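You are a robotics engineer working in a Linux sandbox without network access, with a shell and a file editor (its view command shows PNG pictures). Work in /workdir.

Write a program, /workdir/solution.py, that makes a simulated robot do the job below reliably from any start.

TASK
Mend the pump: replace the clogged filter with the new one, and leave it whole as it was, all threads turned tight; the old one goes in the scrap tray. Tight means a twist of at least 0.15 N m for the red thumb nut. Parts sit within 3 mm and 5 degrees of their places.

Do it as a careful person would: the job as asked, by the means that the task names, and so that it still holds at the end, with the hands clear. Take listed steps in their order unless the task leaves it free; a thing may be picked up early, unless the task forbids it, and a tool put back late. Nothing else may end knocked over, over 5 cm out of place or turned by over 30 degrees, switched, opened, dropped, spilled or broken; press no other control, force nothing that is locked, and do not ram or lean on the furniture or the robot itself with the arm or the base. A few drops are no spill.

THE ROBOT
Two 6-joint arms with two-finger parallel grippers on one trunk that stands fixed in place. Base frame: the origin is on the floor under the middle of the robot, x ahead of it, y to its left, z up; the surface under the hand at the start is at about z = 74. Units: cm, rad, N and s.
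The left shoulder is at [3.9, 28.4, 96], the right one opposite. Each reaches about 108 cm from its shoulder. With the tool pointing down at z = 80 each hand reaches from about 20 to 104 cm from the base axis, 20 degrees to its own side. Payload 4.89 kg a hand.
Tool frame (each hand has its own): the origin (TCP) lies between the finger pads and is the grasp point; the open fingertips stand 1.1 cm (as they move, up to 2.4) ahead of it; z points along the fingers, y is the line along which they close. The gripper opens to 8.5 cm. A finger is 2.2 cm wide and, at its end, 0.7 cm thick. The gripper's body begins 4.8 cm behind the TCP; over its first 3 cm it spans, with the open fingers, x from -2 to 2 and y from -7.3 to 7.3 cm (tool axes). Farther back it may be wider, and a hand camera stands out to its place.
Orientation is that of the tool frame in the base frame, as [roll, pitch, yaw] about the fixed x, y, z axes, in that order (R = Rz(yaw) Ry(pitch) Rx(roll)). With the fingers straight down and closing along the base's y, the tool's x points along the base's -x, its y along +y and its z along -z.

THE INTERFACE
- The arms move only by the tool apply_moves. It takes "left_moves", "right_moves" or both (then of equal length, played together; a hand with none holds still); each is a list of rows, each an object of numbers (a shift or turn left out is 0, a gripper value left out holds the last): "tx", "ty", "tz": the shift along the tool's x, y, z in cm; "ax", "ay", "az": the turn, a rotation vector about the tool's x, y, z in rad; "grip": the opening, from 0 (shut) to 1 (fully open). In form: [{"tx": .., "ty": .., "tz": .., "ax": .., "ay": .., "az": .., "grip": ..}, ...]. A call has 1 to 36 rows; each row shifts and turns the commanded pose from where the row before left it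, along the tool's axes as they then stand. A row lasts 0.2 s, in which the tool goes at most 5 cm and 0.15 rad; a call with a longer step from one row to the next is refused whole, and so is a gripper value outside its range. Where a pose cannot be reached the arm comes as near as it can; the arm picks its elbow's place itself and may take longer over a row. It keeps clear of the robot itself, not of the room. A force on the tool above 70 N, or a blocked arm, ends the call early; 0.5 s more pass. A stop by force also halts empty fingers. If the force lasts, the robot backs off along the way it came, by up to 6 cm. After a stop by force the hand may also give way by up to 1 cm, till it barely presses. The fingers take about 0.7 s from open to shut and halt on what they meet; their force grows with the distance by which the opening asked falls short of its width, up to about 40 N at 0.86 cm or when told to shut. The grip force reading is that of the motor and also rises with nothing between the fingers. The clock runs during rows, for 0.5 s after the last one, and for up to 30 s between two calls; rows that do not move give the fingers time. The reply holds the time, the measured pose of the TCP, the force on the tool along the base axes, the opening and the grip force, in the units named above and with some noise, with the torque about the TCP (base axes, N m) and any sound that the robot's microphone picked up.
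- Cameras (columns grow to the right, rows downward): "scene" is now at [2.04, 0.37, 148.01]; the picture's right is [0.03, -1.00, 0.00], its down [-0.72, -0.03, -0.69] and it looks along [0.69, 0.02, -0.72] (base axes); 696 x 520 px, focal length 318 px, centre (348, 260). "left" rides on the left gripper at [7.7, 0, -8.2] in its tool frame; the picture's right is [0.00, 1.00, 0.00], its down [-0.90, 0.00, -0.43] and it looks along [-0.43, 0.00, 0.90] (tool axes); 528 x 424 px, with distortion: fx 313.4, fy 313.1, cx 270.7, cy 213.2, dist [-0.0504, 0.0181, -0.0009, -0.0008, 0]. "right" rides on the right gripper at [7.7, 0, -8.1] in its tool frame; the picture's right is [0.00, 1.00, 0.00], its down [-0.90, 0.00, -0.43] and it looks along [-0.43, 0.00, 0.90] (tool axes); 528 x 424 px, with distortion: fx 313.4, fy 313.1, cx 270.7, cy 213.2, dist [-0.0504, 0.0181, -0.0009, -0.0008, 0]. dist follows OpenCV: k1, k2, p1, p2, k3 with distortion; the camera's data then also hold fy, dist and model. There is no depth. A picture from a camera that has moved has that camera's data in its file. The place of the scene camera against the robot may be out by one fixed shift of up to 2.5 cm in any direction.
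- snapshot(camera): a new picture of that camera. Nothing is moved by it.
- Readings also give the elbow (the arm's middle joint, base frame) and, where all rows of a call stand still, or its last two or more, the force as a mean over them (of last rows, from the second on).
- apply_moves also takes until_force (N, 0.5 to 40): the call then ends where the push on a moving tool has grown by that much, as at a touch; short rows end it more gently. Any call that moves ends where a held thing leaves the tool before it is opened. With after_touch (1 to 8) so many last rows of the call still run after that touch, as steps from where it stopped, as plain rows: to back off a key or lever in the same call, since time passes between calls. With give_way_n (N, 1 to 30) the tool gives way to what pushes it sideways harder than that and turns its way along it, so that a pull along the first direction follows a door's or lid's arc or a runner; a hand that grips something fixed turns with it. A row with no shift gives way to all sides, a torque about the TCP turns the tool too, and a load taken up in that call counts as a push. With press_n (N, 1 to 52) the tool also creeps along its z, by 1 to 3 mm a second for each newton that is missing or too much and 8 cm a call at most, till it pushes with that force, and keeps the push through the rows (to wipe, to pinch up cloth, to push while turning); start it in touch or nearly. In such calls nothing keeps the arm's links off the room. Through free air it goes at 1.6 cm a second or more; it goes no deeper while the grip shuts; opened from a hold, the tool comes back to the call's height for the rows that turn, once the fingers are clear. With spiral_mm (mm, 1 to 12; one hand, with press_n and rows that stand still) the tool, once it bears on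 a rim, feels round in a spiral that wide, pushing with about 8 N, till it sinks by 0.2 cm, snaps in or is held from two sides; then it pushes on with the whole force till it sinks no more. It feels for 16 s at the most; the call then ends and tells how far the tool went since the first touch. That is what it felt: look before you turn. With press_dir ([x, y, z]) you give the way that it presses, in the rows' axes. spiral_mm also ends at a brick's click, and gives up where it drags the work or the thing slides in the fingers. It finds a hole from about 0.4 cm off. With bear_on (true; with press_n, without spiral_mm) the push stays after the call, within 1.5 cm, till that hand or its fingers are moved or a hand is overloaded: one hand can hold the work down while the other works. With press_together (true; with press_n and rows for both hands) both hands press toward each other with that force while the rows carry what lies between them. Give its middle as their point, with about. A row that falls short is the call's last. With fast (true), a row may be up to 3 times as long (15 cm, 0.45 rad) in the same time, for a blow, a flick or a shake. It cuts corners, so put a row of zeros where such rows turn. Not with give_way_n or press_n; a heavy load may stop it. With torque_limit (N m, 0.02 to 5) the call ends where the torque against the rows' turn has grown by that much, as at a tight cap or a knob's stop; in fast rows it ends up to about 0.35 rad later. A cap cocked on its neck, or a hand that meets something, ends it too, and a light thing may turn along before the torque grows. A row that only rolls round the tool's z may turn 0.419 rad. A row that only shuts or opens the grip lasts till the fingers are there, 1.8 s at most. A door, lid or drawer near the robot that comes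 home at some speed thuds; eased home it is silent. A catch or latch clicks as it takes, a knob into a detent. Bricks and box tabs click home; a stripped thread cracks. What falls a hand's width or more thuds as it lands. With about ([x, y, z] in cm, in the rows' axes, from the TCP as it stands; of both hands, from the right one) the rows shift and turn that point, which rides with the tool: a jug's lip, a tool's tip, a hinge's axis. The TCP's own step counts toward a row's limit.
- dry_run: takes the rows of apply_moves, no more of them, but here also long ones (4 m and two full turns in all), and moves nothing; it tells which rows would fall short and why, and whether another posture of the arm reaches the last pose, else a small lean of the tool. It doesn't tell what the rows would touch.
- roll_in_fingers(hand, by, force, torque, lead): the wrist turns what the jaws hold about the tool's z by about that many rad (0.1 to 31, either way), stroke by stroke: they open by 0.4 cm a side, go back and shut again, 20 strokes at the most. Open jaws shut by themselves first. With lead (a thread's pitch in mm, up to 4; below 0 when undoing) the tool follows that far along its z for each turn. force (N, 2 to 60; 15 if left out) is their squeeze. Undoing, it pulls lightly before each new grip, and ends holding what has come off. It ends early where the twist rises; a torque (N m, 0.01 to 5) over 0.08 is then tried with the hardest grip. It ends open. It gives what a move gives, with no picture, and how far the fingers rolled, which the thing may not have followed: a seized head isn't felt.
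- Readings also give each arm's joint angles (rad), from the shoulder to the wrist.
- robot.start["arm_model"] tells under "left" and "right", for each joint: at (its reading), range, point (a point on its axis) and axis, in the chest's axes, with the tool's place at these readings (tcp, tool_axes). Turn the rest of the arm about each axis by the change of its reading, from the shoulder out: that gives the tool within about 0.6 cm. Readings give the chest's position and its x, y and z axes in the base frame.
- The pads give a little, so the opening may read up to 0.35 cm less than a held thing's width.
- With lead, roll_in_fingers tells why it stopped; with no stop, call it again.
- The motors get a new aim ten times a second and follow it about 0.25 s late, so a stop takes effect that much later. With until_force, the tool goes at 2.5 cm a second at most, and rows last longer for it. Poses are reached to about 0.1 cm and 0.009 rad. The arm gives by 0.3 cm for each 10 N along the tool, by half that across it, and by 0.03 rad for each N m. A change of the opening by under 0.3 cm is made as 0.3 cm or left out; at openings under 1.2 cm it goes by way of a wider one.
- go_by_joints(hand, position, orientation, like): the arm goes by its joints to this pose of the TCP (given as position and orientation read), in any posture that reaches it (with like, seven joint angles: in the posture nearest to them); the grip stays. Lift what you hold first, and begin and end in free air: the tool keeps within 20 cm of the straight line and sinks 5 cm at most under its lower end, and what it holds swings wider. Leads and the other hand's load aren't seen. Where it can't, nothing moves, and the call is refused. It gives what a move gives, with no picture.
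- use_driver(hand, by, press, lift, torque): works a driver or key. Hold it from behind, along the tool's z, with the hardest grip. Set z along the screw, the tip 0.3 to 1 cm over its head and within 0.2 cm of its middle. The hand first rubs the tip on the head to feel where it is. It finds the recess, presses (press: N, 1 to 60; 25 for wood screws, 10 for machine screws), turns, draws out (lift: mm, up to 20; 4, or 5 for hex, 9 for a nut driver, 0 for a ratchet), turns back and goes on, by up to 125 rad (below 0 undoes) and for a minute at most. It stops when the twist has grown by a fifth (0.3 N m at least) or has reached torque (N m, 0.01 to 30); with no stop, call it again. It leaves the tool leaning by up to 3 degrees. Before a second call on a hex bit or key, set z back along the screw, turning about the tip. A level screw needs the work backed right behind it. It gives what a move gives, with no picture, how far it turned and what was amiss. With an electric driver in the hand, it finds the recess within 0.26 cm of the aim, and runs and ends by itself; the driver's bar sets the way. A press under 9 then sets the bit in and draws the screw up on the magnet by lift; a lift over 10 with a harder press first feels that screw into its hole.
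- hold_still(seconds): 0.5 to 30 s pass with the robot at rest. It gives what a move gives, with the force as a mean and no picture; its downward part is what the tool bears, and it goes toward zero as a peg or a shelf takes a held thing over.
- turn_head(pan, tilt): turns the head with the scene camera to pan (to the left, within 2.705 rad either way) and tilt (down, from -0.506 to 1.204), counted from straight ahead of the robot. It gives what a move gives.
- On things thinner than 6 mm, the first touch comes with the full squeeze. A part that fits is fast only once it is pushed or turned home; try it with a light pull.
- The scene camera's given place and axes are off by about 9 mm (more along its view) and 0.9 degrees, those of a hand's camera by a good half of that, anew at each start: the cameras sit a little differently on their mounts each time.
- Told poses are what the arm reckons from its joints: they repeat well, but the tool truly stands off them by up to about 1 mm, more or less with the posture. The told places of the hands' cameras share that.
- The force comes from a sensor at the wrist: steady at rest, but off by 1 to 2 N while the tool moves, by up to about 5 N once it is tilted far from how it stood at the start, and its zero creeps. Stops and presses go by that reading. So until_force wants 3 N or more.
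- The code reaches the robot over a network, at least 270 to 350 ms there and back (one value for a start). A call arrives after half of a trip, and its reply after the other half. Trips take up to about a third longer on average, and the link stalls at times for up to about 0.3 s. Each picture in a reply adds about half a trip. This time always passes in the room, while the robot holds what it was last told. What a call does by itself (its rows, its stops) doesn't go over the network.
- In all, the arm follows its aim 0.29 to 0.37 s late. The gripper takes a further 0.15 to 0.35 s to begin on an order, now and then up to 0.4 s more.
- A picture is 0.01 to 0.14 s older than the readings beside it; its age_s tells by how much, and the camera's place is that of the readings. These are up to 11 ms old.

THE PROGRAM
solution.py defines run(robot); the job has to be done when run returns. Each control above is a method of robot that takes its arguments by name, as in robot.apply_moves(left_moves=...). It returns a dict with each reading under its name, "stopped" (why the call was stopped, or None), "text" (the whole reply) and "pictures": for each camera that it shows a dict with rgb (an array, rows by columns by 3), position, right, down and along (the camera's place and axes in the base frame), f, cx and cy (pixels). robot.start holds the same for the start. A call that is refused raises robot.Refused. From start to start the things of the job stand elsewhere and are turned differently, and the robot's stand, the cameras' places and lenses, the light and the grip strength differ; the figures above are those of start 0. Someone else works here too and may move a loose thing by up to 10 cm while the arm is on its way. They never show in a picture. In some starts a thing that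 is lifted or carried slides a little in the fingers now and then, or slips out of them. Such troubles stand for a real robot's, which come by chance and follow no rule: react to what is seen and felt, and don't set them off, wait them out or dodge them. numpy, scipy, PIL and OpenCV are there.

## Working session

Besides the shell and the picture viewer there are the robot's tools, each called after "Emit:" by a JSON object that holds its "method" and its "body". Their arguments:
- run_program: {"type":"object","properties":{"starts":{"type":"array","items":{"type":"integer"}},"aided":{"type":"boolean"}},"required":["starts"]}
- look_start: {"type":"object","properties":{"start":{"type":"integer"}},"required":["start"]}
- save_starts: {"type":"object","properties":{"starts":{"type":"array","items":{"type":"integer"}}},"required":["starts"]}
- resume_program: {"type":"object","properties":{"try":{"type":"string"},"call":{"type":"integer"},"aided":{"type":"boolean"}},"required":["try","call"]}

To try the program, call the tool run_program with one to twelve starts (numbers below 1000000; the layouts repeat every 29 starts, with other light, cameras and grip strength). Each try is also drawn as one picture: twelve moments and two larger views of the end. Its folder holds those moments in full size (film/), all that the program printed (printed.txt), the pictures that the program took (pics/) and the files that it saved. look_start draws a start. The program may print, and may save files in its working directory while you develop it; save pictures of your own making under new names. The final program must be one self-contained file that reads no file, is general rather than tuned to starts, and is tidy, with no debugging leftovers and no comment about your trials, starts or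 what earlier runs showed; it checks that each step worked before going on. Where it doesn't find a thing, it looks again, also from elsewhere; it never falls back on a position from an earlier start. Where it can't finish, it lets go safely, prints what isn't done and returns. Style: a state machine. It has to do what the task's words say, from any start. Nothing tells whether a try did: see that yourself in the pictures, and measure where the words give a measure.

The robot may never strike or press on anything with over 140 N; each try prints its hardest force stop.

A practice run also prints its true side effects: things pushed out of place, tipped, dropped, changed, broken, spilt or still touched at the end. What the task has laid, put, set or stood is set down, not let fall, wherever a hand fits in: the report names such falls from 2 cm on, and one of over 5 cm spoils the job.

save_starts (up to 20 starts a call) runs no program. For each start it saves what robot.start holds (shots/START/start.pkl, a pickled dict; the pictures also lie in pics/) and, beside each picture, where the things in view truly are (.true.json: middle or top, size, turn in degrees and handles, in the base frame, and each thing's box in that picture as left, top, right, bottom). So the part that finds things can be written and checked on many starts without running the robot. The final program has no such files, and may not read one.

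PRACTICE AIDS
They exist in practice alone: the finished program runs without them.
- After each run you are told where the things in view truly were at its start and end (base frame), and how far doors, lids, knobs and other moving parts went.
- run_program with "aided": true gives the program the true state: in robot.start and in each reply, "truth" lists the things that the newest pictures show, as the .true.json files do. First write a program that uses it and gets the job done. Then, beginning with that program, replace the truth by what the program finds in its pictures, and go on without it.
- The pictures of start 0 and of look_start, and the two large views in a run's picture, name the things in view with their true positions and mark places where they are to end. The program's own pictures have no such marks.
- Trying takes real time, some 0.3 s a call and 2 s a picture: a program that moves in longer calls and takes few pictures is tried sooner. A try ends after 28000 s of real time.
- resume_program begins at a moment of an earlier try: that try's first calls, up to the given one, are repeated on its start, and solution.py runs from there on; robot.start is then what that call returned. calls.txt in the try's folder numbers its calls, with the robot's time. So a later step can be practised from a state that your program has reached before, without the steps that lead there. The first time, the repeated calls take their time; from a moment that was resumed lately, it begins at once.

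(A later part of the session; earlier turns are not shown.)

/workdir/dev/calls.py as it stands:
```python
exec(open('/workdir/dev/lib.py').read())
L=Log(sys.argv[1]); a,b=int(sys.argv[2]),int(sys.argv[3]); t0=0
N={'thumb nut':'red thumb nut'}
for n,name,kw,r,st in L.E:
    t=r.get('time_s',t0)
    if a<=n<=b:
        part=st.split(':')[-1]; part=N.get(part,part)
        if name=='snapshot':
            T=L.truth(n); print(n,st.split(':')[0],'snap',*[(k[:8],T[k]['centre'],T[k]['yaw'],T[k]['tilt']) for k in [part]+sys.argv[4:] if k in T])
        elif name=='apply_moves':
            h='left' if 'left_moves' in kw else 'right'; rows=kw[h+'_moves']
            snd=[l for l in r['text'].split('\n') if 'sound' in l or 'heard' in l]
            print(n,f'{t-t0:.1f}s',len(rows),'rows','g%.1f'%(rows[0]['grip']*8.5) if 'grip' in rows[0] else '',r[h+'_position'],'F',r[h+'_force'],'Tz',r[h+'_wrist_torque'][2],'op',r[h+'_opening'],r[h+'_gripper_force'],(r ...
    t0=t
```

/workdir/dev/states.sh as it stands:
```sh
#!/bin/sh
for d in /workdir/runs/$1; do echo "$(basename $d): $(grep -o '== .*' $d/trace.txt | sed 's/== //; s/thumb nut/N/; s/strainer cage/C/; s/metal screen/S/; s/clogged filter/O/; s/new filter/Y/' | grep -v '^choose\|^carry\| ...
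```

Emit:
{"method": "run_program", "body": {"starts": [300,301,302,303,304,305,306,307,308,309,310,311], "aided": true}}

```text
start 300: the program ran to its end; ended at 547 s after 280 calls; force stops 0; side effects: none; picture: runs/027_start300/film.png
truly, at the start (base frame, cm): intake plate middle [70.5, 3.0, 81.5], turned 90.0 degrees; new filter middle [68.9, -17.2, 76.0], turned -80.0 degrees; strainer cage middle [70.5, 3.0, 83.7], turned 90.0 degrees; red thumb nut middle [70.5, 3.0, 86.3], turned 90.0 degrees; clogged filter middle [70.5, 3.0, 83.0], turned 90.0 degrees; scrap tray top [64.5, 23.5, 75.3], turned 90.0 degrees; pump leaflet middle [42.5, 9.5, 87.3], turned 91.0 degrees; scrap tray middle [64.5, 23.5, 76.0], turned 90.0 degrees; pump head middle [70.5, 4.5, 80.8], turned 90.0 degrees; pump board middle [70.5, 3.0, 75.8], turned 90.0 degrees
truly, at the end (base frame, cm): intake plate middle [70.5, 3.0, 81.5], turned 88.0 degrees; new filter middle [70.5, 3.1, 83.0], turned -79.0 degrees; strainer cage middle [70.5, 3.0, 83.7], turned 88.0 degrees; red thumb nut middle [70.5, 3.0, 86.3], turned 109.0 degrees; clogged filter middle [64.7, 23.7, 76.4], turned 97.0 degrees; scrap tray top [64.5, 23.5, 75.3], turned 90.0 degrees; scrap tray middle [64.5, 23.5, 76.0], turned 90.0 degrees; pump leaflet middle [42.5, 9.5, 87.3], turned 91.0 degrees; yellow t-shirt middle [70.0, 58.2, 74.2], its own corners (two of the hem, then the upper outer ends) [[53.3, 35.0, 74.2], [86.6, 35.0, 74.2], [95.2, 69.6, 74.3], [44.7, 69.6, 74.3]], the middle of its top edge [70.0, 78.4, 74.2], 100% lying open
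The pump is mended; the nut was tightened with 0.31 N m.

start 301: the program ran to its end; ended at 526 s after 284 calls; force stops 0; side effects: none; picture: runs/027_start301/film.png
truly, at the start (base frame, cm): intake plate middle [75.5, -7.0, 81.5], turned 90.0 degrees; new filter middle [75.1, -16.1, 76.0], turned -34.0 degrees; metal screen middle [75.5, -7.0, 84.7], turned 90.0 degrees; strainer cage middle [75.5, -7.0, 83.7], turned 90.0 degrees; red thumb nut middle [75.5, -7.0, 86.3], turned 90.0 degrees; clogged filter middle [75.5, -7.0, 83.0], turned 90.0 degrees; scrap tray top [69.5, 13.5, 75.3], turned 90.0 degrees; scrap tray middle [69.5, 13.5, 76.0], turned 90.0 degrees; pump head middle [75.5, -5.5, 80.8], turned 90.0 degrees; yellow t-shirt middle [75.0, 48.2, 74.2], its own corners (two of the hem, then the upper outer ends) [[58.3, 25.0, 74.2], [91.6, 25.0, 74.2], [100.2, 59.6, 74.3], [49.7, 59.6, 74.3]], the middle of its top edge [75.0, 68.4, 74.2], 100% lying open; pump board middle [75.5, -7.0, 75.8], turned 90.0 degrees; pump leaflet middle [44.6, -8.2, 87.3], turned 91.0 degrees
truly, at the end (base frame, cm): intake plate middle [75.5, -6.9, 81.5], turned 88.0 degrees; new filter middle [75.4, -7.0, 83.0], turned -44.0 degrees; metal screen middle [75.4, -7.0, 84.7], turned 83.0 degrees; strainer cage middle [75.5, -6.9, 83.7], turned 88.0 degrees; red thumb nut middle [75.5, -7.0, 86.3], turned 176.0 degrees; clogged filter middle [69.6, 13.7, 76.4], turned 97.0 degrees; scrap tray top [69.5, 13.5, 75.3], turned 90.0 degrees; yellow t-shirt middle [75.0, 48.2, 74.2], its own corners (two of the hem, then the upper outer ends) [[58.3, 25.0, 74.2], [91.6, 25.0, 74.2], [100.2, 59.6, 74.3], [49.7, 59.6, 74.3]], the middle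 of its top edge [75.0, 68.4, 74.2], 100% lying open; pump leaflet middle [44.6, -8.2, 87.3], turned 91.0 degrees
The pump is mended; the nut was tightened with 0.32 N m.

start 302: the program ran to its end; ended at 536 s after 296 calls; force stops 0; side effects: none; picture: runs/027_start302/film.png
truly, at the start (base frame, cm): intake plate middle [75.5, -12.0, 81.5], turned 90.0 degrees; new filter middle [66.4, -17.3, 76.0], turned -25.0 degrees; metal screen middle [75.5, -12.0, 84.7], turned 90.0 degrees; strainer cage middle [75.5, -12.0, 83.7], turned 90.0 degrees; red thumb nut middle [75.5, -12.0, 86.3], turned 90.0 degrees; clogged filter middle [75.5, -12.0, 83.0], turned 90.0 degrees; scrap tray top [69.5, 8.5, 75.3], turned 90.0 degrees; scrap tray middle [69.5, 8.5, 76.0], turned 90.0 degrees; pump leaflet middle [43.8, -7.1, 87.3], turned 86.0 degrees; yellow t-shirt middle [75.0, 43.1, 74.2], its own corners (two of the hem, then the upper outer ends) [[58.3, 20.0, 74.2], [91.6, 20.0, 74.2], [100.2, 54.6, 74.3], [49.8, 54.6, 74.3]], the middle of its top edge [75.0, 63.4, 74.2], 100% lying open
truly, at the end (base frame, cm): intake plate middle [75.5, -12.0, 81.5], turned 89.0 degrees; new filter middle [75.5, -11.9, 83.0], turned -30.0 degrees; metal screen middle [75.5, -11.9, 84.7], turned 78.0 degrees; strainer cage middle [75.6, -11.9, 83.7], turned 88.0 degrees; red thumb nut middle [75.5, -12.0, 86.3], turned 123.0 degrees; clogged filter middle [69.3, 8.8, 76.4], turned 112.0 degrees; scrap tray top [69.5, 8.5, 75.3], turned 90.0 degrees; yellow t-shirt middle [75.0, 43.1, 74.2], its own corners (two of the hem, then the upper outer ends) [[58.3, 20.0, 74.2], [91.6, 20.0, 74.2], [100.2, 54.6, 74.3], [49.8, 54.6, 74.3]], the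 middle of its top edge [75.0, 63.4, 74.2], 100% lying open; pump leaflet middle [43.8, -7.1, 87.3], turned 86.0 degrees
The pump is mended; the nut was tightened with 0.29 N m.

start 303: the program ran to its end; ended at 521 s after 281 calls; force stops 0; side effects: none; picture: runs/027_start303/film.png
truly, at the start (base frame, cm): intake plate middle [70.5, -2.0, 81.5], turned 90.0 degrees; new filter middle [62.3, -11.7, 76.0], turned -107.0 degrees; strainer cage middle [70.5, -2.0, 83.7], turned 90.0 degrees; red thumb nut middle [70.5, -2.0, 86.3], turned 90.0 degrees; clogged filter middle [70.5, -2.0, 83.0], turned 90.0 degrees; scrap tray top [64.5, 18.5, 75.3], turned 90.0 degrees; scrap tray middle [64.5, 18.5, 76.0], turned 90.0 degrees; pump leaflet middle [42.7, 7.8, 87.3], turned 88.0 degrees; pump head middle [70.5, -0.6, 80.8], turned 90.0 degrees; pump board middle [70.5, -2.0, 75.8], turned 90.0 degrees; yellow t-shirt middle [70.0, 53.1, 74.2], its own corners (two of the hem, then the upper outer ends) [[53.3, 30.0, 74.2], [86.6, 30.0, 74.2], [95.2, 64.6, 74.3], [44.8, 64.6, 74.3]], the middle of its top edge [70.0, 73.4, 74.2], 100% lying open
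truly, at the end (base frame, cm): intake plate middle [70.5, -2.0, 81.5], turned 88.0 degrees; new filter middle [70.5, -2.0, 83.0], turned -111.0 degrees; strainer cage middle [70.5, -2.1, 83.7], turned 90.0 degrees; red thumb nut middle [70.5, -2.0, 86.3], turned 73.0 degrees; clogged filter middle [64.4, 18.7, 76.4], turned 137.0 degrees; scrap tray top [64.5, 18.5, 75.3], turned 90.0 degrees; yellow t-shirt middle [70.0, 53.1, 74.2], its own corners (two of the hem, then the upper outer ends) [[53.3, 30.0, 74.2], [86.6, 30.0, 74.2], [95.2, 64.6, 74.3], [44.8, 64.6, 74.3]], the middle of its top edge [70.0, 73.4, 74.2], 100% lying open; scrap tray middle [64.5, 18.5, 76.0], turned 90.0 degrees; pump leaflet middle [42.7, 7.8, 87.3], turned 88.0 degrees
The pump is mended; the nut was tightened with 0.29 N m.

start 304: the program ran to its end; ended at 504 s after 277 calls; force stops 0; side effects: none; picture: runs/027_start304/film.png
truly, at the start (base frame, cm): intake plate middle [70.5, -2.0, 81.5], turned 90.0 degrees; new filter middle [62.4, -29.2, 76.0], turned -139.0 degrees; metal screen middle [70.5, -2.0, 84.7], turned 90.0 degrees; strainer cage middle [70.5, -2.0, 83.7], turned 90.0 degrees; red thumb nut middle [70.5, -2.0, 86.3], turned 90.0 degrees; clogged filter middle [70.5, -2.0, 83.0], turned 90.0 degrees; scrap tray top [64.5, 18.5, 75.3], turned 90.0 degrees; scrap tray middle [64.5, 18.5, 76.0], turned 90.0 degrees; pump leaflet middle [40.1, 3.7, 87.3], turned 86.0 degrees; pump head middle [70.5, -0.6, 80.8], turned 90.0 degrees; pump board middle [70.5, -2.0, 75.8], turned 90.0 degrees
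truly, at the end (base frame, cm): intake plate middle [70.5, -2.0, 81.5], turned 89.0 degrees; new filter middle [70.5, -2.0, 83.0], turned -144.0 degrees; strainer cage middle [70.5, -2.0, 83.7], turned 88.0 degrees; red thumb nut middle [70.5, -2.0, 86.3], turned 175.0 degrees; clogged filter middle [64.7, 18.7, 76.4], turned 125.0 degrees; scrap tray top [64.5, 18.5, 75.3], turned 90.0 degrees; yellow t-shirt middle [70.0, 53.1, 74.2], its own corners (two of the hem, then the upper outer ends) [[53.3, 30.0, 74.2], [86.6, 30.0, 74.2], [95.2, 64.6, 74.3], [44.8, 64.6, 74.3]], the middle of its top edge [70.0, 73.4, 74.2], 100% lying open; scrap tray middle [64.5, 18.5, 76.0], turned 90.0 degrees
The pump is mended; the nut was tightened with 0.29 N m.

start 305: the program ran to its end; ended at 547 s after 289 calls; force stops 0; side effects: none; picture: runs/027_start305/film.png
truly, at the start (base frame, cm): intake plate middle [79.5, 2.0, 81.5], turned -90.0 degrees; new filter middle [84.8, 17.6, 76.0], turned 100.0 degrees; strainer cage middle [79.5, 2.0, 83.7], turned -90.0 degrees; red thumb nut middle [79.5, 2.0, 86.3], turned -90.0 degrees; clogged filter middle [79.5, 2.0, 83.0], turned -90.0 degrees; scrap tray top [85.5, -18.5, 75.3], turned -90.0 degrees; yellow t-shirt middle [80.0, -53.2, 74.2], its own corners (two of the hem, then the upper outer ends) [[96.6, -30.0, 74.2], [63.3, -30.0, 74.2], [54.7, -64.6, 74.3], [105.2, -64.6, 74.3]], the middle of its top edge [80.0, -73.4, 74.2], 100% lying open; scrap tray middle [85.5, -18.5, 76.0], turned -90.0 degrees; pump head middle [79.5, 0.5, 80.8], turned -90.0 degrees
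truly, at the end (base frame, cm): intake plate middle [79.5, 1.9, 81.5], turned -91.0 degrees; new filter middle [79.5, 1.9, 83.0], turned 96.0 degrees; strainer cage middle [79.4, 2.0, 83.7], turned -91.0 degrees; red thumb nut middle [79.5, 2.0, 86.3], turned -138.0 degrees; clogged filter middle [85.4, -18.3, 76.4], turned -46.0 degrees; scrap tray top [85.5, -18.5, 75.3], turned -90.0 degrees
The pump is mended; the nut was tightened with 0.33 N m.

start 306: the program ran to its end; ended at 656 s after 372 calls; force stops 0; side effects: none; picture: runs/027_start306/film.png
truly, at the start (base frame, cm): intake plate middle [75.5, -7.0, 81.5], turned 90.0 degrees; new filter middle [67.1, -17.7, 76.0], turned 85.0 degrees; strainer cage middle [75.5, -7.0, 83.7], turned 90.0 degrees; red thumb nut middle [75.5, -7.0, 86.3], turned 90.0 degrees; clogged filter middle [75.5, -7.0, 83.0], turned 90.0 degrees; scrap tray top [69.5, 13.5, 75.3], turned 90.0 degrees; pump leaflet middle [45.5, -2.9, 87.3], turned 94.0 degrees; scrap tray middle [69.5, 13.5, 76.0], turned 90.0 degrees; pump head middle [75.5, -5.6, 80.8], turned 90.0 degrees; pump board middle [75.5, -7.0, 75.8], turned 90.0 degrees
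truly, at the end (base frame, cm): intake plate middle [75.6, -7.0, 81.5], turned 88.0 degrees; new filter middle [75.5, -7.0, 83.0], turned 82.0 degrees; strainer cage middle [75.5, -7.0, 83.7], turned 88.0 degrees; red thumb nut middle [75.5, -7.0, 86.3], turned -178.0 degrees; clogged filter middle [69.4, 13.8, 76.4], turned 146.0 degrees; scrap tray top [69.5, 13.5, 75.3], turned 90.0 degrees; yellow t-shirt middle [75.0, 48.1, 74.2], its own corners (two of the hem, then the upper outer ends) [[58.3, 25.0, 74.2], [91.6, 25.0, 74.2], [100.2, 59.6, 74.3], [49.8, 59.6, 74.3]], the middle of its top edge [75.0, 68.4, 74.2], 100% lying open
The pump is mended; the nut was tightened with 0.31 N m.

start 307: the program ran to its end; ended at 601 s after 329 calls; force stops 0; side effects: none; picture: runs/027_start307/film.png
truly, at the start (base frame, cm): new filter middle [66.3, -36.3, 75.7], turned -105.0 degrees; strainer cage middle [75.5, -7.0, 83.7], turned 90.0 degrees; red thumb nut middle [75.5, -7.0, 86.3], turned 90.0 degrees; scrap tray top [69.5, 13.5, 75.3], turned 90.0 degrees; scrap tray middle [69.5, 13.5, 76.0], turned 90.0 degrees; pump leaflet middle [46.5, -9.8, 87.3], turned 102.0 degrees; yellow t-shirt middle [75.0, 48.1, 74.2], its own corners (two of the hem, then the upper outer ends) [[58.3, 25.0, 74.2], [91.6, 25.0, 74.2], [100.2, 59.6, 74.3], [49.8, 59.6, 74.3]], the middle of its top edge [75.0, 68.4, 74.2], 100% lying open; pump head middle [75.5, -5.6, 80.8], turned 90.0 degrees; pump board middle [75.5, -7.0, 75.8], turned 90.0 degrees
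truly, at the end (base frame, cm): intake plate middle [75.5, -7.0, 81.5], turned 89.0 degrees; new filter middle [75.5, -6.9, 83.0], turned -106.0 degrees; metal screen middle [75.5, -6.9, 84.7], turned 88.0 degrees; strainer cage middle [75.5, -6.9, 83.7], turned 84.0 degrees; red thumb nut middle [75.5, -7.0, 86.3], turned 52.0 degrees; clogged filter middle [69.6, 13.7, 76.4], turned 150.0 degrees; scrap tray top [69.5, 13.5, 75.3], turned 90.0 degrees; pump leaflet middle [46.5, -9.8, 87.3], turned 102.0 degrees; yellow t-shirt middle [75.0, 48.1, 74.2], its own corners (two of the hem, then the upper outer ends) [[58.3, 25.0, 74.2], [91.6, 25.0, 74.2], [100.2, 59.6, 74.3], [49.8, 59.6, 74.3]], the middle of its top edge [75.0, 68.4, 74.2], 100% lying open
The clogged filter has got away; looking for it.
The pump is mended; the nut was tightened with 0.32 N m.

start 308: the program ran to its end; ended at 612 s after 328 calls; force stops 0; side effects: none; picture: runs/027_start308/film.png
truly, at the start (base frame, cm): intake plate middle [70.5, -7.0, 81.5], turned 90.0 degrees; new filter middle [61.6, -35.6, 75.9], turned -86.0 degrees; metal screen middle [70.5, -7.0, 84.7], turned 90.0 degrees; strainer cage middle [70.5, -7.0, 83.7], turned 90.0 degrees; red thumb nut middle [70.5, -7.0, 86.3], turned 90.0 degrees; clogged filter middle [70.5, -7.0, 83.0], turned 90.0 degrees; scrap tray top [64.5, 13.5, 75.3], turned 90.0 degrees; pump leaflet middle [41.3, 0.2, 87.3], turned 80.0 degrees; scrap tray middle [64.5, 13.5, 76.0], turned 90.0 degrees; pump head middle [70.5, -5.6, 80.8], turned 90.0 degrees; pump board middle [70.5, -7.0, 75.8], turned 90.0 degrees; yellow t-shirt middle [70.0, 48.1, 74.2], its own corners (two of the hem, then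 the upper outer ends) [[53.3, 25.0, 74.2], [86.6, 25.0, 74.2], [95.2, 59.6, 74.3], [44.8, 59.6, 74.3]], the middle of its top edge [70.0, 68.4, 74.2], 100% lying open
truly, at the end (base frame, cm): intake plate middle [70.6, -7.0, 81.5], turned 89.0 degrees; new filter middle [70.5, -7.0, 83.0], turned 12.0 degrees; metal screen middle [70.5, -7.0, 84.7], turned 91.0 degrees; strainer cage middle [70.5, -7.0, 83.7], turned 89.0 degrees; red thumb nut middle [70.5, -7.0, 86.3], turned 106.0 degrees; clogged filter middle [64.3, 13.8, 76.4], turned 136.0 degrees; scrap tray top [64.6, 13.5, 75.3], turned 90.0 degrees; yellow t-shirt middle [70.0, 48.1, 74.2], its own corners (two of the hem, then the upper outer ends) [[53.3, 25.0, 74.2], [86.6, 25.0, 74.2], [95.2, 59.6, 74.3], [44.8, 59.6, 74.3]], the middle of its top edge [70.0, 68.4, 74.2], 100% lying open
The new filter has got away; looking for it.
The pump is mended; the nut was tightened with 0.30 N m.

start 309: the program ran to its end; ended at 611 s after 329 calls; force stops 0; side effects: none; picture: runs/027_start309/film.png
truly, at the start (base frame, cm): intake plate middle [70.5, -2.0, 81.5], turned 90.0 degrees; new filter middle [70.2, -22.3, 76.0], turned 162.0 degrees; strainer cage middle [70.5, -2.0, 83.7], turned 90.0 degrees; red thumb nut middle [70.5, -2.0, 86.3], turned 90.0 degrees; clogged filter middle [70.5, -2.0, 83.0], turned 90.0 degrees; scrap tray top [64.5, 18.5, 75.3], turned 90.0 degrees; pump leaflet middle [41.9, -1.3, 87.3], turned 100.0 degrees; scrap tray middle [64.5, 18.5, 76.0], turned 90.0 degrees; pump head middle [70.5, -0.6, 80.8], turned 90.0 degrees; pump board middle [70.5, -2.0, 75.8], turned 90.0 degrees
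truly, at the end (base frame, cm): intake plate middle [70.5, -2.0, 81.5], turned 89.0 degrees; new filter middle [70.4, -2.0, 83.0], turned 158.0 degrees; strainer cage middle [70.5, -2.0, 83.7], turned 89.0 degrees; red thumb nut middle [70.5, -2.0, 86.3], turned -173.0 degrees; clogged filter middle [64.3, 18.8, 76.4], turned 146.0 degrees; scrap tray top [64.5, 18.5, 75.3], turned 90.0 degrees; yellow t-shirt middle [70.0, 53.1, 74.2], its own corners (two of the hem, then the upper outer ends) [[53.3, 30.0, 74.2], [86.6, 30.0, 74.2], [95.2, 64.6, 74.3], [44.8, 64.6, 74.3]], the middle of its top edge [70.0, 73.4, 74.2], 100% lying open; scrap tray middle [64.5, 18.5, 76.0], turned 90.0 degrees
The pump is mended; the nut was tightened with 0.29 N m.

start 310: the program ran to its end; ended at 632 s after 341 calls; force stops 0; side effects: none; picture: runs/027_start310/film.png
truly, at the start (base frame, cm): intake plate middle [75.5, 3.0, 81.5], turned 90.0 degrees; new filter middle [75.9, -4.8, 76.0], turned 157.0 degrees; metal screen middle [75.5, 3.0, 84.7], turned 90.0 degrees; strainer cage middle [75.5, 3.0, 83.7], turned 90.0 degrees; red thumb nut middle [75.5, 3.0, 86.3], turned 90.0 degrees; clogged filter middle [75.5, 3.0, 83.0], turned 90.0 degrees; scrap tray top [69.5, 23.5, 75.3], turned 90.0 degrees; scrap tray middle [69.5, 23.5, 76.0], turned 90.0 degrees; pump leaflet middle [48.0, 8.7, 87.3], turned 92.0 degrees; pump head middle [75.5, 4.4, 80.8], turned 90.0 degrees; pump board middle [75.5, 3.0, 75.8], turned 90.0 degrees; yellow t-shirt middle [75.0, 58.1, 74.2], its own corners (two of the hem, then the upper outer ends) [[58.3, 35.0, 74.2], [91.6, 35.0, 74.2], [100.2, 69.6, 74.3], [49.8, 69.6, 74.3]], the middle of its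 top edge [75.0, 78.4, 74.2], 100% lying open
truly, at the end (base frame, cm): strainer cage middle [75.5, 3.0, 83.7], turned 93.0 degrees; red thumb nut middle [75.5, 3.0, 86.3], turned 55.0 degrees; clogged filter middle [69.4, 23.7, 76.4], turned 131.0 degrees; scrap tray top [69.5, 23.5, 75.3], turned 90.0 degrees; pump leaflet middle [48.0, 8.7, 87.3], turned 92.0 degrees; scrap tray middle [69.5, 23.5, 76.0], turned 90.0 degrees
The metal screen has got away; looking for it.
The pump is mended; the nut was tightened with 0.33 N m.

start 311: the program ran to its end; ended at 636 s after 367 calls; force stops 0; side effects: none; picture: runs/027_start311/film.png
truly, at the start (base frame, cm): intake plate middle [70.6, 3.0, 81.5], turned 90.0 degrees; new filter middle [67.7, -4.5, 76.2], turned 157.0 degrees; strainer cage middle [70.6, 3.0, 83.7], turned 90.0 degrees; red thumb nut middle [70.6, 3.0, 86.3], turned 90.0 degrees; clogged filter middle [70.6, 3.0, 83.0], turned 91.0 degrees; scrap tray top [64.6, 23.5, 75.3], turned 90.0 degrees; pump leaflet middle [50.3, 7.7, 89.0], turned 118.0 degrees; scrap tray middle [64.6, 23.5, 76.0], turned 90.0 degrees; pump head middle [70.6, 4.5, 80.8], turned 90.0 degrees; pump board middle [70.6, 3.0, 75.8], turned 90.0 degrees
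truly, at the end (base frame, cm): intake plate middle [70.5, 3.0, 81.5], turned 88.0 degrees; new filter middle [70.5, 3.0, 83.0], turned 161.0 degrees; strainer cage middle [70.5, 3.0, 83.7], turned 88.0 degrees; red thumb nut middle [70.6, 3.0, 86.3], turned -177.0 degrees; clogged filter middle [64.9, 23.7, 76.4], turned 131.0 degrees; scrap tray top [64.6, 23.5, 75.3], turned 90.0 degrees; scrap tray middle [64.6, 23.5, 76.0], turned 90.0 degrees; yellow t-shirt middle [70.0, 58.1, 74.2], its own corners (two of the hem, then the upper outer ends) [[53.3, 35.0, 74.2], [86.6, 35.0, 74.2], [95.2, 69.6, 74.3], [44.8, 69.6, 74.3]], the middle of its top edge [70.0, 78.4, 74.2], 100% lying open; pump leaflet middle [47.4, 6.1, 87.8], turned 111.0 degrees
The pump is mended; the nut was tightened with 0.34 N m.
```

```bash
cd /workdir; dev/states.sh '027*' 700
```

```text
027_start300: unscrew:Nx7 pN fC pC fS pS fO scrap:O fY tY fS tS fC tC fN look_again:N fN tN start_nut:N screw:Nx6 END 
027_start301: unscrew:Nx7 pN fC pC fS pS fO scrap:O fY look_again:Y fY tYx2 fS tS fC tC fN tN start_nut:N screw:Nx6 END 
027_start302: unscrew:Nx7 pN fC pC fS pS fO scrap:O fY back_off:Y fY tY fS tS fC tC fN tN start_nut:N screw:Nx6 END 
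027_start303: unscrew:Nx7 pN fC pC fS pS fO scrap:O fY tY fS tS fC tC fN tN start_nut:N screw:Nx7 END 
027_start304: unscrew:Nx7 pN fC pC fS pS fO scrap:O fY tY fS tS fC tC fN tN start_nut:N screw:Nx6 END 
027_start305: unscrew:Nx7 pN fC pC fS pS fO align_helper:O fO scrap:O fY tY fS tS fC tC fN tN start_nut:N screw:Nx7 END 
027_start306: unscrew:Nx7 pN fC pC fS pS fO scrap:O fY back_off:Y fY back_off:Y fY tY fS pS fS tS fC tC fN tN start_nut:N screw:Nx6 END 
027_start307: unscrew:Nx7 pN fC pC fS pS fO lost:O fO scrap:O fY pYx2 fY tY fS tS fC tC fN tN start_nut:N screw:Nx7 END 
027_start308: unscrew:Nx7 pN fC pC fS pS fO scrap:O fY lost:Y search:Y fY tY fS tS fC tC fN tN start_nut:N screw:Nx6 END 
027_start309: unscrew:Nx7 pN fC pC fS pS fO scrap:O fY tY fS tS fC tC pC fC tC fN tN start_nut:N screw:Nx6 END 
027_start310: unscrew:Nx7 pN fC pC fS pS fO align_helper:O fO scrap:O fY tY fS lost:S fS back_off:S search:S fS tS fC back_off:C fCx2 tC fN tN start_nut:N screw:Nx6 tighten:N screw:N END 
027_start311: unscrew:Nx7 pN fC pC fS pS fO align_helper:O fO scrap:O fY hemmed_in:Y make_room:Y fY tYx2 fS back_off:S fSx2 tS fC tC fN tN start_nut:N screw:Nx6 END 
```

```bash
cd /workdir && awk '/== thread:metal/{f=1} f' runs/027_start306/trace.txt | cut -c1-170 | head -14; echo; awk '/== thread:strainer/{f=1} f' runs/027_start309/trace.txt | cut -c1-170 | head -14; echo;  awk '/== fetch:new/{f=1} f' runs/027_start306/trace.txt | cut -c1-170 | head -32; echo; grep -A6 "== tighten" runs/027_start310/trace.txt | cut -c1-150
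```

```text
#232 404s == thread:metal screen
#234 408s    find_held -> <[75.67 -6.96 89.11][0.01 0.   1.  ] s0.94 d1.0 v0.64 c1.00> [-0.   -0.06  0.  ]
#238 414s    settle ([75.61 -6.95 89.72]) -> None [75.64 -6.96 89.69]
#241 424s    feel_down (86.57,6.00) -> False [75.62 -6.93 86.79]
#241 424s == seat:metal screen
#244 427s    locate -> <[75.62 -6.88 84.16] s0.83 d0.7 v0.84 c1.00>
#244 427s == choose:metal screen
#244 427s == fetch:strainer cage
#244 427s    approach (strainer cage,[ 80.6  -16.96  78.51   0.     0.     1.     0.  ]) -> (right,grasp yaw2.17 tilt0.0 lie0.0 gap4.3)
#247 432s    sightings (view,strainer cage,[ 80.6  -16.96  78.51],12.00,(0.00)) -> (<[ 80.58 -16.98  78.51] s0.98 d1.0 v1.00 c1.00>)
#249 434s    sightings (view,strainer cage,[ 80.58 -16.98  78.51],1.00,(0.00)) -> (<[ 80.55 -16.98  78.51] s0.94 d0.9 v0.96 c1.00>)
#251 438s    feel_down (78.23) -> False [ 80.54 -16.94  78.2 ]
#253 442s    close_on (5.85) -> True
#253 442s == carry:strainer cage

#196 368s == thread:strainer cage
#198 371s    find_held -> <[69.74 -1.4  91.29][-0.2   0.12  0.97] s0.81 d0.9 v0.88 c1.00> [-0.78 -0.03  0.89]
#199 373s == park:strainer cage
#199 373s    free_spot (0.00,0.00) -> ([ 70.45 -12.92  74.93],2.10)
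#201 375s    find_held -> <[ 70.42 -12.94  92.27][-0.01  0.01  1.  ] s0.94 d0.9 v0.82 c1.00> [ 0.13 -0.02 -0.13]
#204 383s    feel_down (76.26) -> True [ 70.33 -12.87  78.32]
#207 386s    sightings (view,strainer cage,[ 70.39 -12.98  78.73],5.00,(0.00)) -> (<[ 70.36 -12.92  78.63] s0.97 d0.9 v1.00 c1.00>)
#207 386s == choose:strainer cage
#207 386s == fetch:strainer cage
#207 386s    approach (strainer cage,[ 70.36 -12.92  78.63   0.     0.     1.     0.  ]) -> (right,grasp yaw2.10 tilt0.0 lie0.0 gap3.2)
#209 389s    sightings (view,strainer cage,[ 70.36 -12.92  78.63],12.00,(0.00)) -> (<[ 70.37 -12.9   78.63] s0.99 d0.9 v1.00 c1.00>)
#211 392s    sightings (view,strainer cage,[ 70.37 -12.9   78.63],1.00,(0.00)) -> (<[ 70.39 -12.93  78.63] s0.87 d0.6 v1.00 c1.00>)
#213 396s    feel_down (78.35) -> False [ 70.23 -12.82  78.29]
#215 399s    close_on (5.85) -> True

#137 253s == fetch:new filter
#137 253s    approach (new filter,[ 67.26 -17.64  77.01   0.     0.     1.     0.  ]) -> (right,grasp yaw-1.23 tilt0.0 lie0.0 gap3.2)
#139 258s    sightings (view,new filter,[ 67.26 -17.64  77.01],12.00,(0.00)) -> (<[ 67.17 -17.69  77.01] s0.99 d1.0 v1.00 c1.00>)
#141 260s    sightings (view,new filter,[ 67.17 -17.69  77.01],1.00,(0.00)) -> (<[ 67.16 -17.69  77.01] s1.00 d1.0 v1.00 c1.00>)
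#143 264s    feel_down (77.54) -> False [ 67.07 -17.63  77.51]
#155 282s    close_on (4.75) -> False
#155 282s == back_off:new filter
#157 286s == choose:new filter
#157 286s == fetch:new filter
#157 286s    approach (new filter,[ 67.16 -17.69  77.01   0.     0.     1.     0.  ]) -> (right,grasp yaw-1.23 tilt0.0 lie0.0 gap3.3)
#159 287s    sightings (view,new filter,[ 67.16 -17.69  77.01],12.00,(0.00)) -> (<[ 67.19 -17.68  77.01] s0.98 d1.0 v1.00 c1.00>)
#161 290s    sightings (view,new filter,[ 67.19 -17.68  77.01],1.00,(0.00)) -> (<[ 67.15 -17.71  77.01] s1.00 d1.0 v1.00 c1.00>)
#163 294s    feel_down (77.54) -> False [ 67.11 -17.71  77.5 ]
#175 312s    close_on (4.75) -> False
#175 312s == back_off:new filter
#177 315s == choose:new filter
#177 315s == fetch:new filter
#177 315s    approach (new filter,[ 67.15 -17.71  77.01   0.     0.     1.     0.  ]) -> (right,grasp yaw-1.23 tilt0.0 lie0.0 gap3.3)
#179 317s    sightings (view,new filter,[ 67.15 -17.71  77.01],12.00,(0.00)) -> (<[ 67.18 -17.67  77.01] s0.98 d1.0 v1.00 c1.00>)
#181 319s    sightings (view,new filter,[ 67.18 -17.67  77.01],1.00,(0.00)) -> (<[ 67.19 -17.69  77.01] s1.00 d1.0 v1.00 c1.00>)
#183 323s    feel_down (77.54) -> False [ 67.15 -17.67  77.54]
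#187 330s    close_on (4.75) -> True
#187 330s == carry:new filter
#189 333s    find_held -> <[ 67.16 -17.61  91.37][ 0.01 -0.02  1.  ] s1.00 d1.0 v0.86 c1.00> [ 0.04  0.07 -0.14]
#189 333s == thread:new filter
#191 335s    find_held -> <[75.63 -6.92 91.3 ][ 0.   -0.02  1.  ] s1.00 d1.0 v0.86 c1.00> [ 0.02  0.02 -0.1 ]
#196 342s    settle ([75.58 -6.94 89.64]) -> None [75.61 -6.93 89.65]
#199 355s    feel_down (84.54,4.00) -> False [75.56 -7.   84.51]
#199 355s == seat:new filter
#202 358s    locate -> <[75.62 -6.97 84.01] s0.96 d0.7 v1.00 c0.94>
#202 358s == choose:new filter
#202 358s == fetch:metal screen

#305 576s == tighten:thumb nut
#319 599s == screw:thumb nut
#321 600s    locate -> <[75.47  2.95 86.92] s0.87 d0.4 v1.00 c1.00>
#322 602s    straddle_nut (2.83) -> 0.08
#324 605s == tighten:thumb nut
#336 622s == inspect:thumb nut
#338 624s    locate -> <[75.49  2.95 86.94] s0.92 d0.5 v1.00 c1.00>
#338 624s    straddle_nut (2.23) -> 0.10
#338 624s == retire:thumb nut
#341 632s end real 1450 cpu 40
```

```bash
cd /workdir && python3 dev/calls.py 027_start310 300 337 | cut -c1-170; python3 dev/calls.py 027_start306 143 156 | cut -c1-170
```

```text
300 3.8s 14 rows  [75.44, 2.85, 88.37] F [-1.1, 1.2, 2.6] Tz 0.04 op 3.0 17.8 
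301 1.6s 1 rows g4.4 [75.43, 2.85, 88.29] F [-0.9, 0.6, 0.1] Tz 0.0 op 4.41 0.0 
302 4.1s 15 rows  [75.49, 2.88, 88.26] F [-0.8, 1.1, -0.2] Tz 0.01 op 4.41 0.0 
303 screw snap ('red thum', [75.5, 2.9, 86.4], 54.0, 0)
304 2.8s 1 rows g2.5 [75.47, 2.92, 88.29] F [-0.7, 1.3, -0.1] Tz 0.01 op 2.96 17.6 
305 9.3s 36 rows  [75.45, 2.88, 88.2] F [-1.1, 0.9, -0.6] Tz -0.02 op 2.96 17.6 in row 36 (right hand): the torque grew by the amount 
306 2.5s 1 rows g4.4 [75.45, 2.89, 88.2] F [-0.6, 1.1, -0.6] Tz 0.01 op 4.48 0.0 
307 4.1s 15 rows  [75.46, 2.9, 88.15] F [-0.4, 0.6, -1.0] Tz 0.01 op 4.48 0.1 
308 1.4s 2 rows  [75.46, 2.91, 88.15] F [-0.2, 0.7, -0.8] Tz 0.02 op 4.48 0.0 
309 1.4s 2 rows  [75.46, 2.91, 88.15] F [-0.5, 0.6, -0.8] Tz 0.01 op 4.48 0.0 
310 1.4s 2 rows  [75.46, 2.91, 88.15] F [-0.3, 0.5, -0.8] Tz 0.01 op 4.48 0.1 
311 1.4s 2 rows  [75.46, 2.91, 88.15] F [-0.3, 0.7, -0.8] Tz 0.01 op 4.48 0.1 
312 1.6s 1 rows g0.0 [75.45, 2.93, 88.15] F [-0.5, 1.4, -0.6] Tz 0.02 op 3.0 35.9 
313 1.2s 1 rows  [75.44, 2.95, 88.15] F [-0.2, 0.4, -0.2] Tz 0.04 op 3.0 35.9 
314 1.3s 1 rows  [75.43, 2.94, 88.15] F [-0.2, 1.2, -0.2] Tz 0.04 op 3.0 35.8 
315 1.2s 1 rows  [75.43, 2.96, 88.14] F [0.0, 1.0, -0.4] Tz 0.07 op 3.0 35.5 
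316 1.2s 1 rows  [75.43, 2.96, 88.13] F [0.2, 2.3, -0.4] Tz 0.05 op 2.96 35.8 
317 1.2s 1 rows  [75.42, 2.93, 88.14] F [-1.4, 2.8, -0.3] Tz 0.06 op 2.93 36.1 
318 1.3s 1 rows  [75.42, 2.95, 88.13] F [-0.4, 2.0, -0.3] Tz 0.08 op 2.93 36.2 
319 1.6s 1 rows g4.4 [75.42, 2.95, 88.13] F [-1.0, 1.3, 0.1] Tz 0.03 op 4.45 0.1 
320 1.4s 2 rows  [75.52, 2.94, 88.13] F [-0.4, 0.9, -0.2] Tz 0.04 op 4.45 0.1 
321 screw snap ('red thum', [75.5, 3.0, 86.3], 85.0, 0)
322 2.0s 1 rows  [75.5, 2.93, 88.31] F [-0.9, 1.0, -0.5] Tz 0.03 op 4.45 0.2 
323 1.6s 1 rows g2.5 [75.5, 2.95, 88.3] F [-0.7, 0.5, -0.2] Tz 0.04 op 2.93 17.8 
324 1.7s 36 rows  [75.5, 2.95, 88.3] F [-0.7, 1.6, -0.5] Tz -0.09 op 2.93 16.8 in row 3 (right hand): the torque grew by the amount a
325 1.6s 1 rows g4.4 [75.5, 2.95, 88.29] F [-0.6, 1.1, -0.6] Tz 0.03 op 4.48 0.1 
326 1.2s 1 rows  [75.5, 2.95, 88.3] F [-0.6, 1.1, -0.6] Tz 0.03 op 4.48 0.0 
327 1.4s 2 rows  [75.5, 2.95, 88.3] F [-0.7, 1.2, -0.7] Tz 0.02 op 4.48 0.1 
328 1.4s 2 rows  [75.5, 2.95, 88.29] F [-0.7, 1.1, -0.5] Tz 0.03 op 4.48 0.0 
329 1.4s 2 rows  [75.5, 2.95, 88.29] F [-0.7, 1.1, -0.5] Tz 0.03 op 4.48 0.1 
330 1.5s 2 rows  [75.5, 2.95, 88.29] F [-0.6, 1.3, -0.4] Tz 0.04 op 4.48 0.0 
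331 1.9s 1 rows g0.0 [75.5, 2.95, 88.3] F [-0.9, 1.1, -0.5] Tz 0.03 op 2.93 35.7 
332 1.2s 1 rows  [75.5, 2.94, 88.3] F [-0.3, 0.4, 0.1] Tz 0.28 op 2.93 35.6 
333 1.3s 1 rows  [75.5, 2.94, 88.3] F [-0.8, 0.8, -0.4] Tz 0.32 op 2.96 35.4 
334 1.3s 1 rows  [75.5, 2.94, 88.3] F [-1.3, -0.3, -0.1] Tz 0.34 op 2.96 36.1 
335 1.2s 1 rows  [75.5, 2.94, 88.3] F [-0.8, -0.3, -0.6] Tz 0.42 op 2.96 35.9 
336 1.6s 1 rows g4.4 [75.5, 2.94, 88.29] F [-0.7, 0.1, -0.3] Tz 0.01 op 4.45 0.1 
337 1.2s 1 rows  [75.5, 2.94, 88.29] F [-0.7, 0.1, -0.4] Tz 0.02 op 4.45 0.1 
143 2.2s 6 rows  [67.07, -17.63, 77.51] F [0.0, 0.1, 1.1] Tz 0.01 op 6.48 0.1 
144 1.4s 2 rows  [67.07, -17.63, 77.51] F [0.1, 0.1, 1.2] Tz 0.01 op 6.48 0.0 
145 3.1s 5 rows g5.0 [67.06, -17.63, 77.55] F [0.2, 0.1, 1.1] Tz 0.0 op 3.88 9.5 in row 5 (right hand): the held thing left the tool; t
146 1.4s 2 rows g3.6 [67.08, -17.64, 77.58] F [0.2, 0.1, 0.7] Tz 0.0 op 3.72 5.8 in row 2 (right hand): the held thing left the tool; t
147 1.0s 2 rows g3.6 [67.07, -17.65, 77.59] F [-0.3, 0.2, 0.8] Tz 0.01 op 4.28 14.9 in row 2 (right hand): the held thing left the tool; t
148 1.3s 2 rows g3.6 [67.07, -17.65, 77.62] F [0.1, 0.1, 1.6] Tz 0.0 op 3.48 3.3 
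149 1.4s 2 rows g3.6 [67.07, -17.65, 77.62] F [0.0, 0.1, 1.4] Tz 0.01 op 3.48 2.6 
150 1.4s 2 rows g3.6 [67.07, -17.65, 77.62] F [0.1, 0.0, 1.4] Tz 0.01 op 3.48 2.8 
151 1.3s 2 rows g3.6 [67.07, -17.65, 77.62] F [0.0, 0.3, 1.4] Tz 0.01 op 3.48 2.8 
152 1.4s 2 rows g3.6 [67.07, -17.65, 77.62] F [-0.1, 0.1, 1.5] Tz 0.01 op 3.48 2.3 
153 1.4s 2 rows g3.6 [67.07, -17.65, 77.62] F [-0.3, 0.0, 1.8] Tz 0.0 op 3.48 2.5 
154 1.4s 2 rows g3.6 [67.07, -17.65, 77.62] F [-0.1, 0.3, 1.4] Tz 0.01 op 3.48 2.4 
155 1.3s 2 rows g3.6 [67.07, -17.64, 77.62] F [-0.1, 0.0, 1.5] Tz 0.01 op 3.48 2.6 
156 1.8s 1 rows g6.4 [67.07, -17.65, 77.62] F [-0.1, 0.3, 0.6] Tz 0.01 op 6.48 0.1 
```

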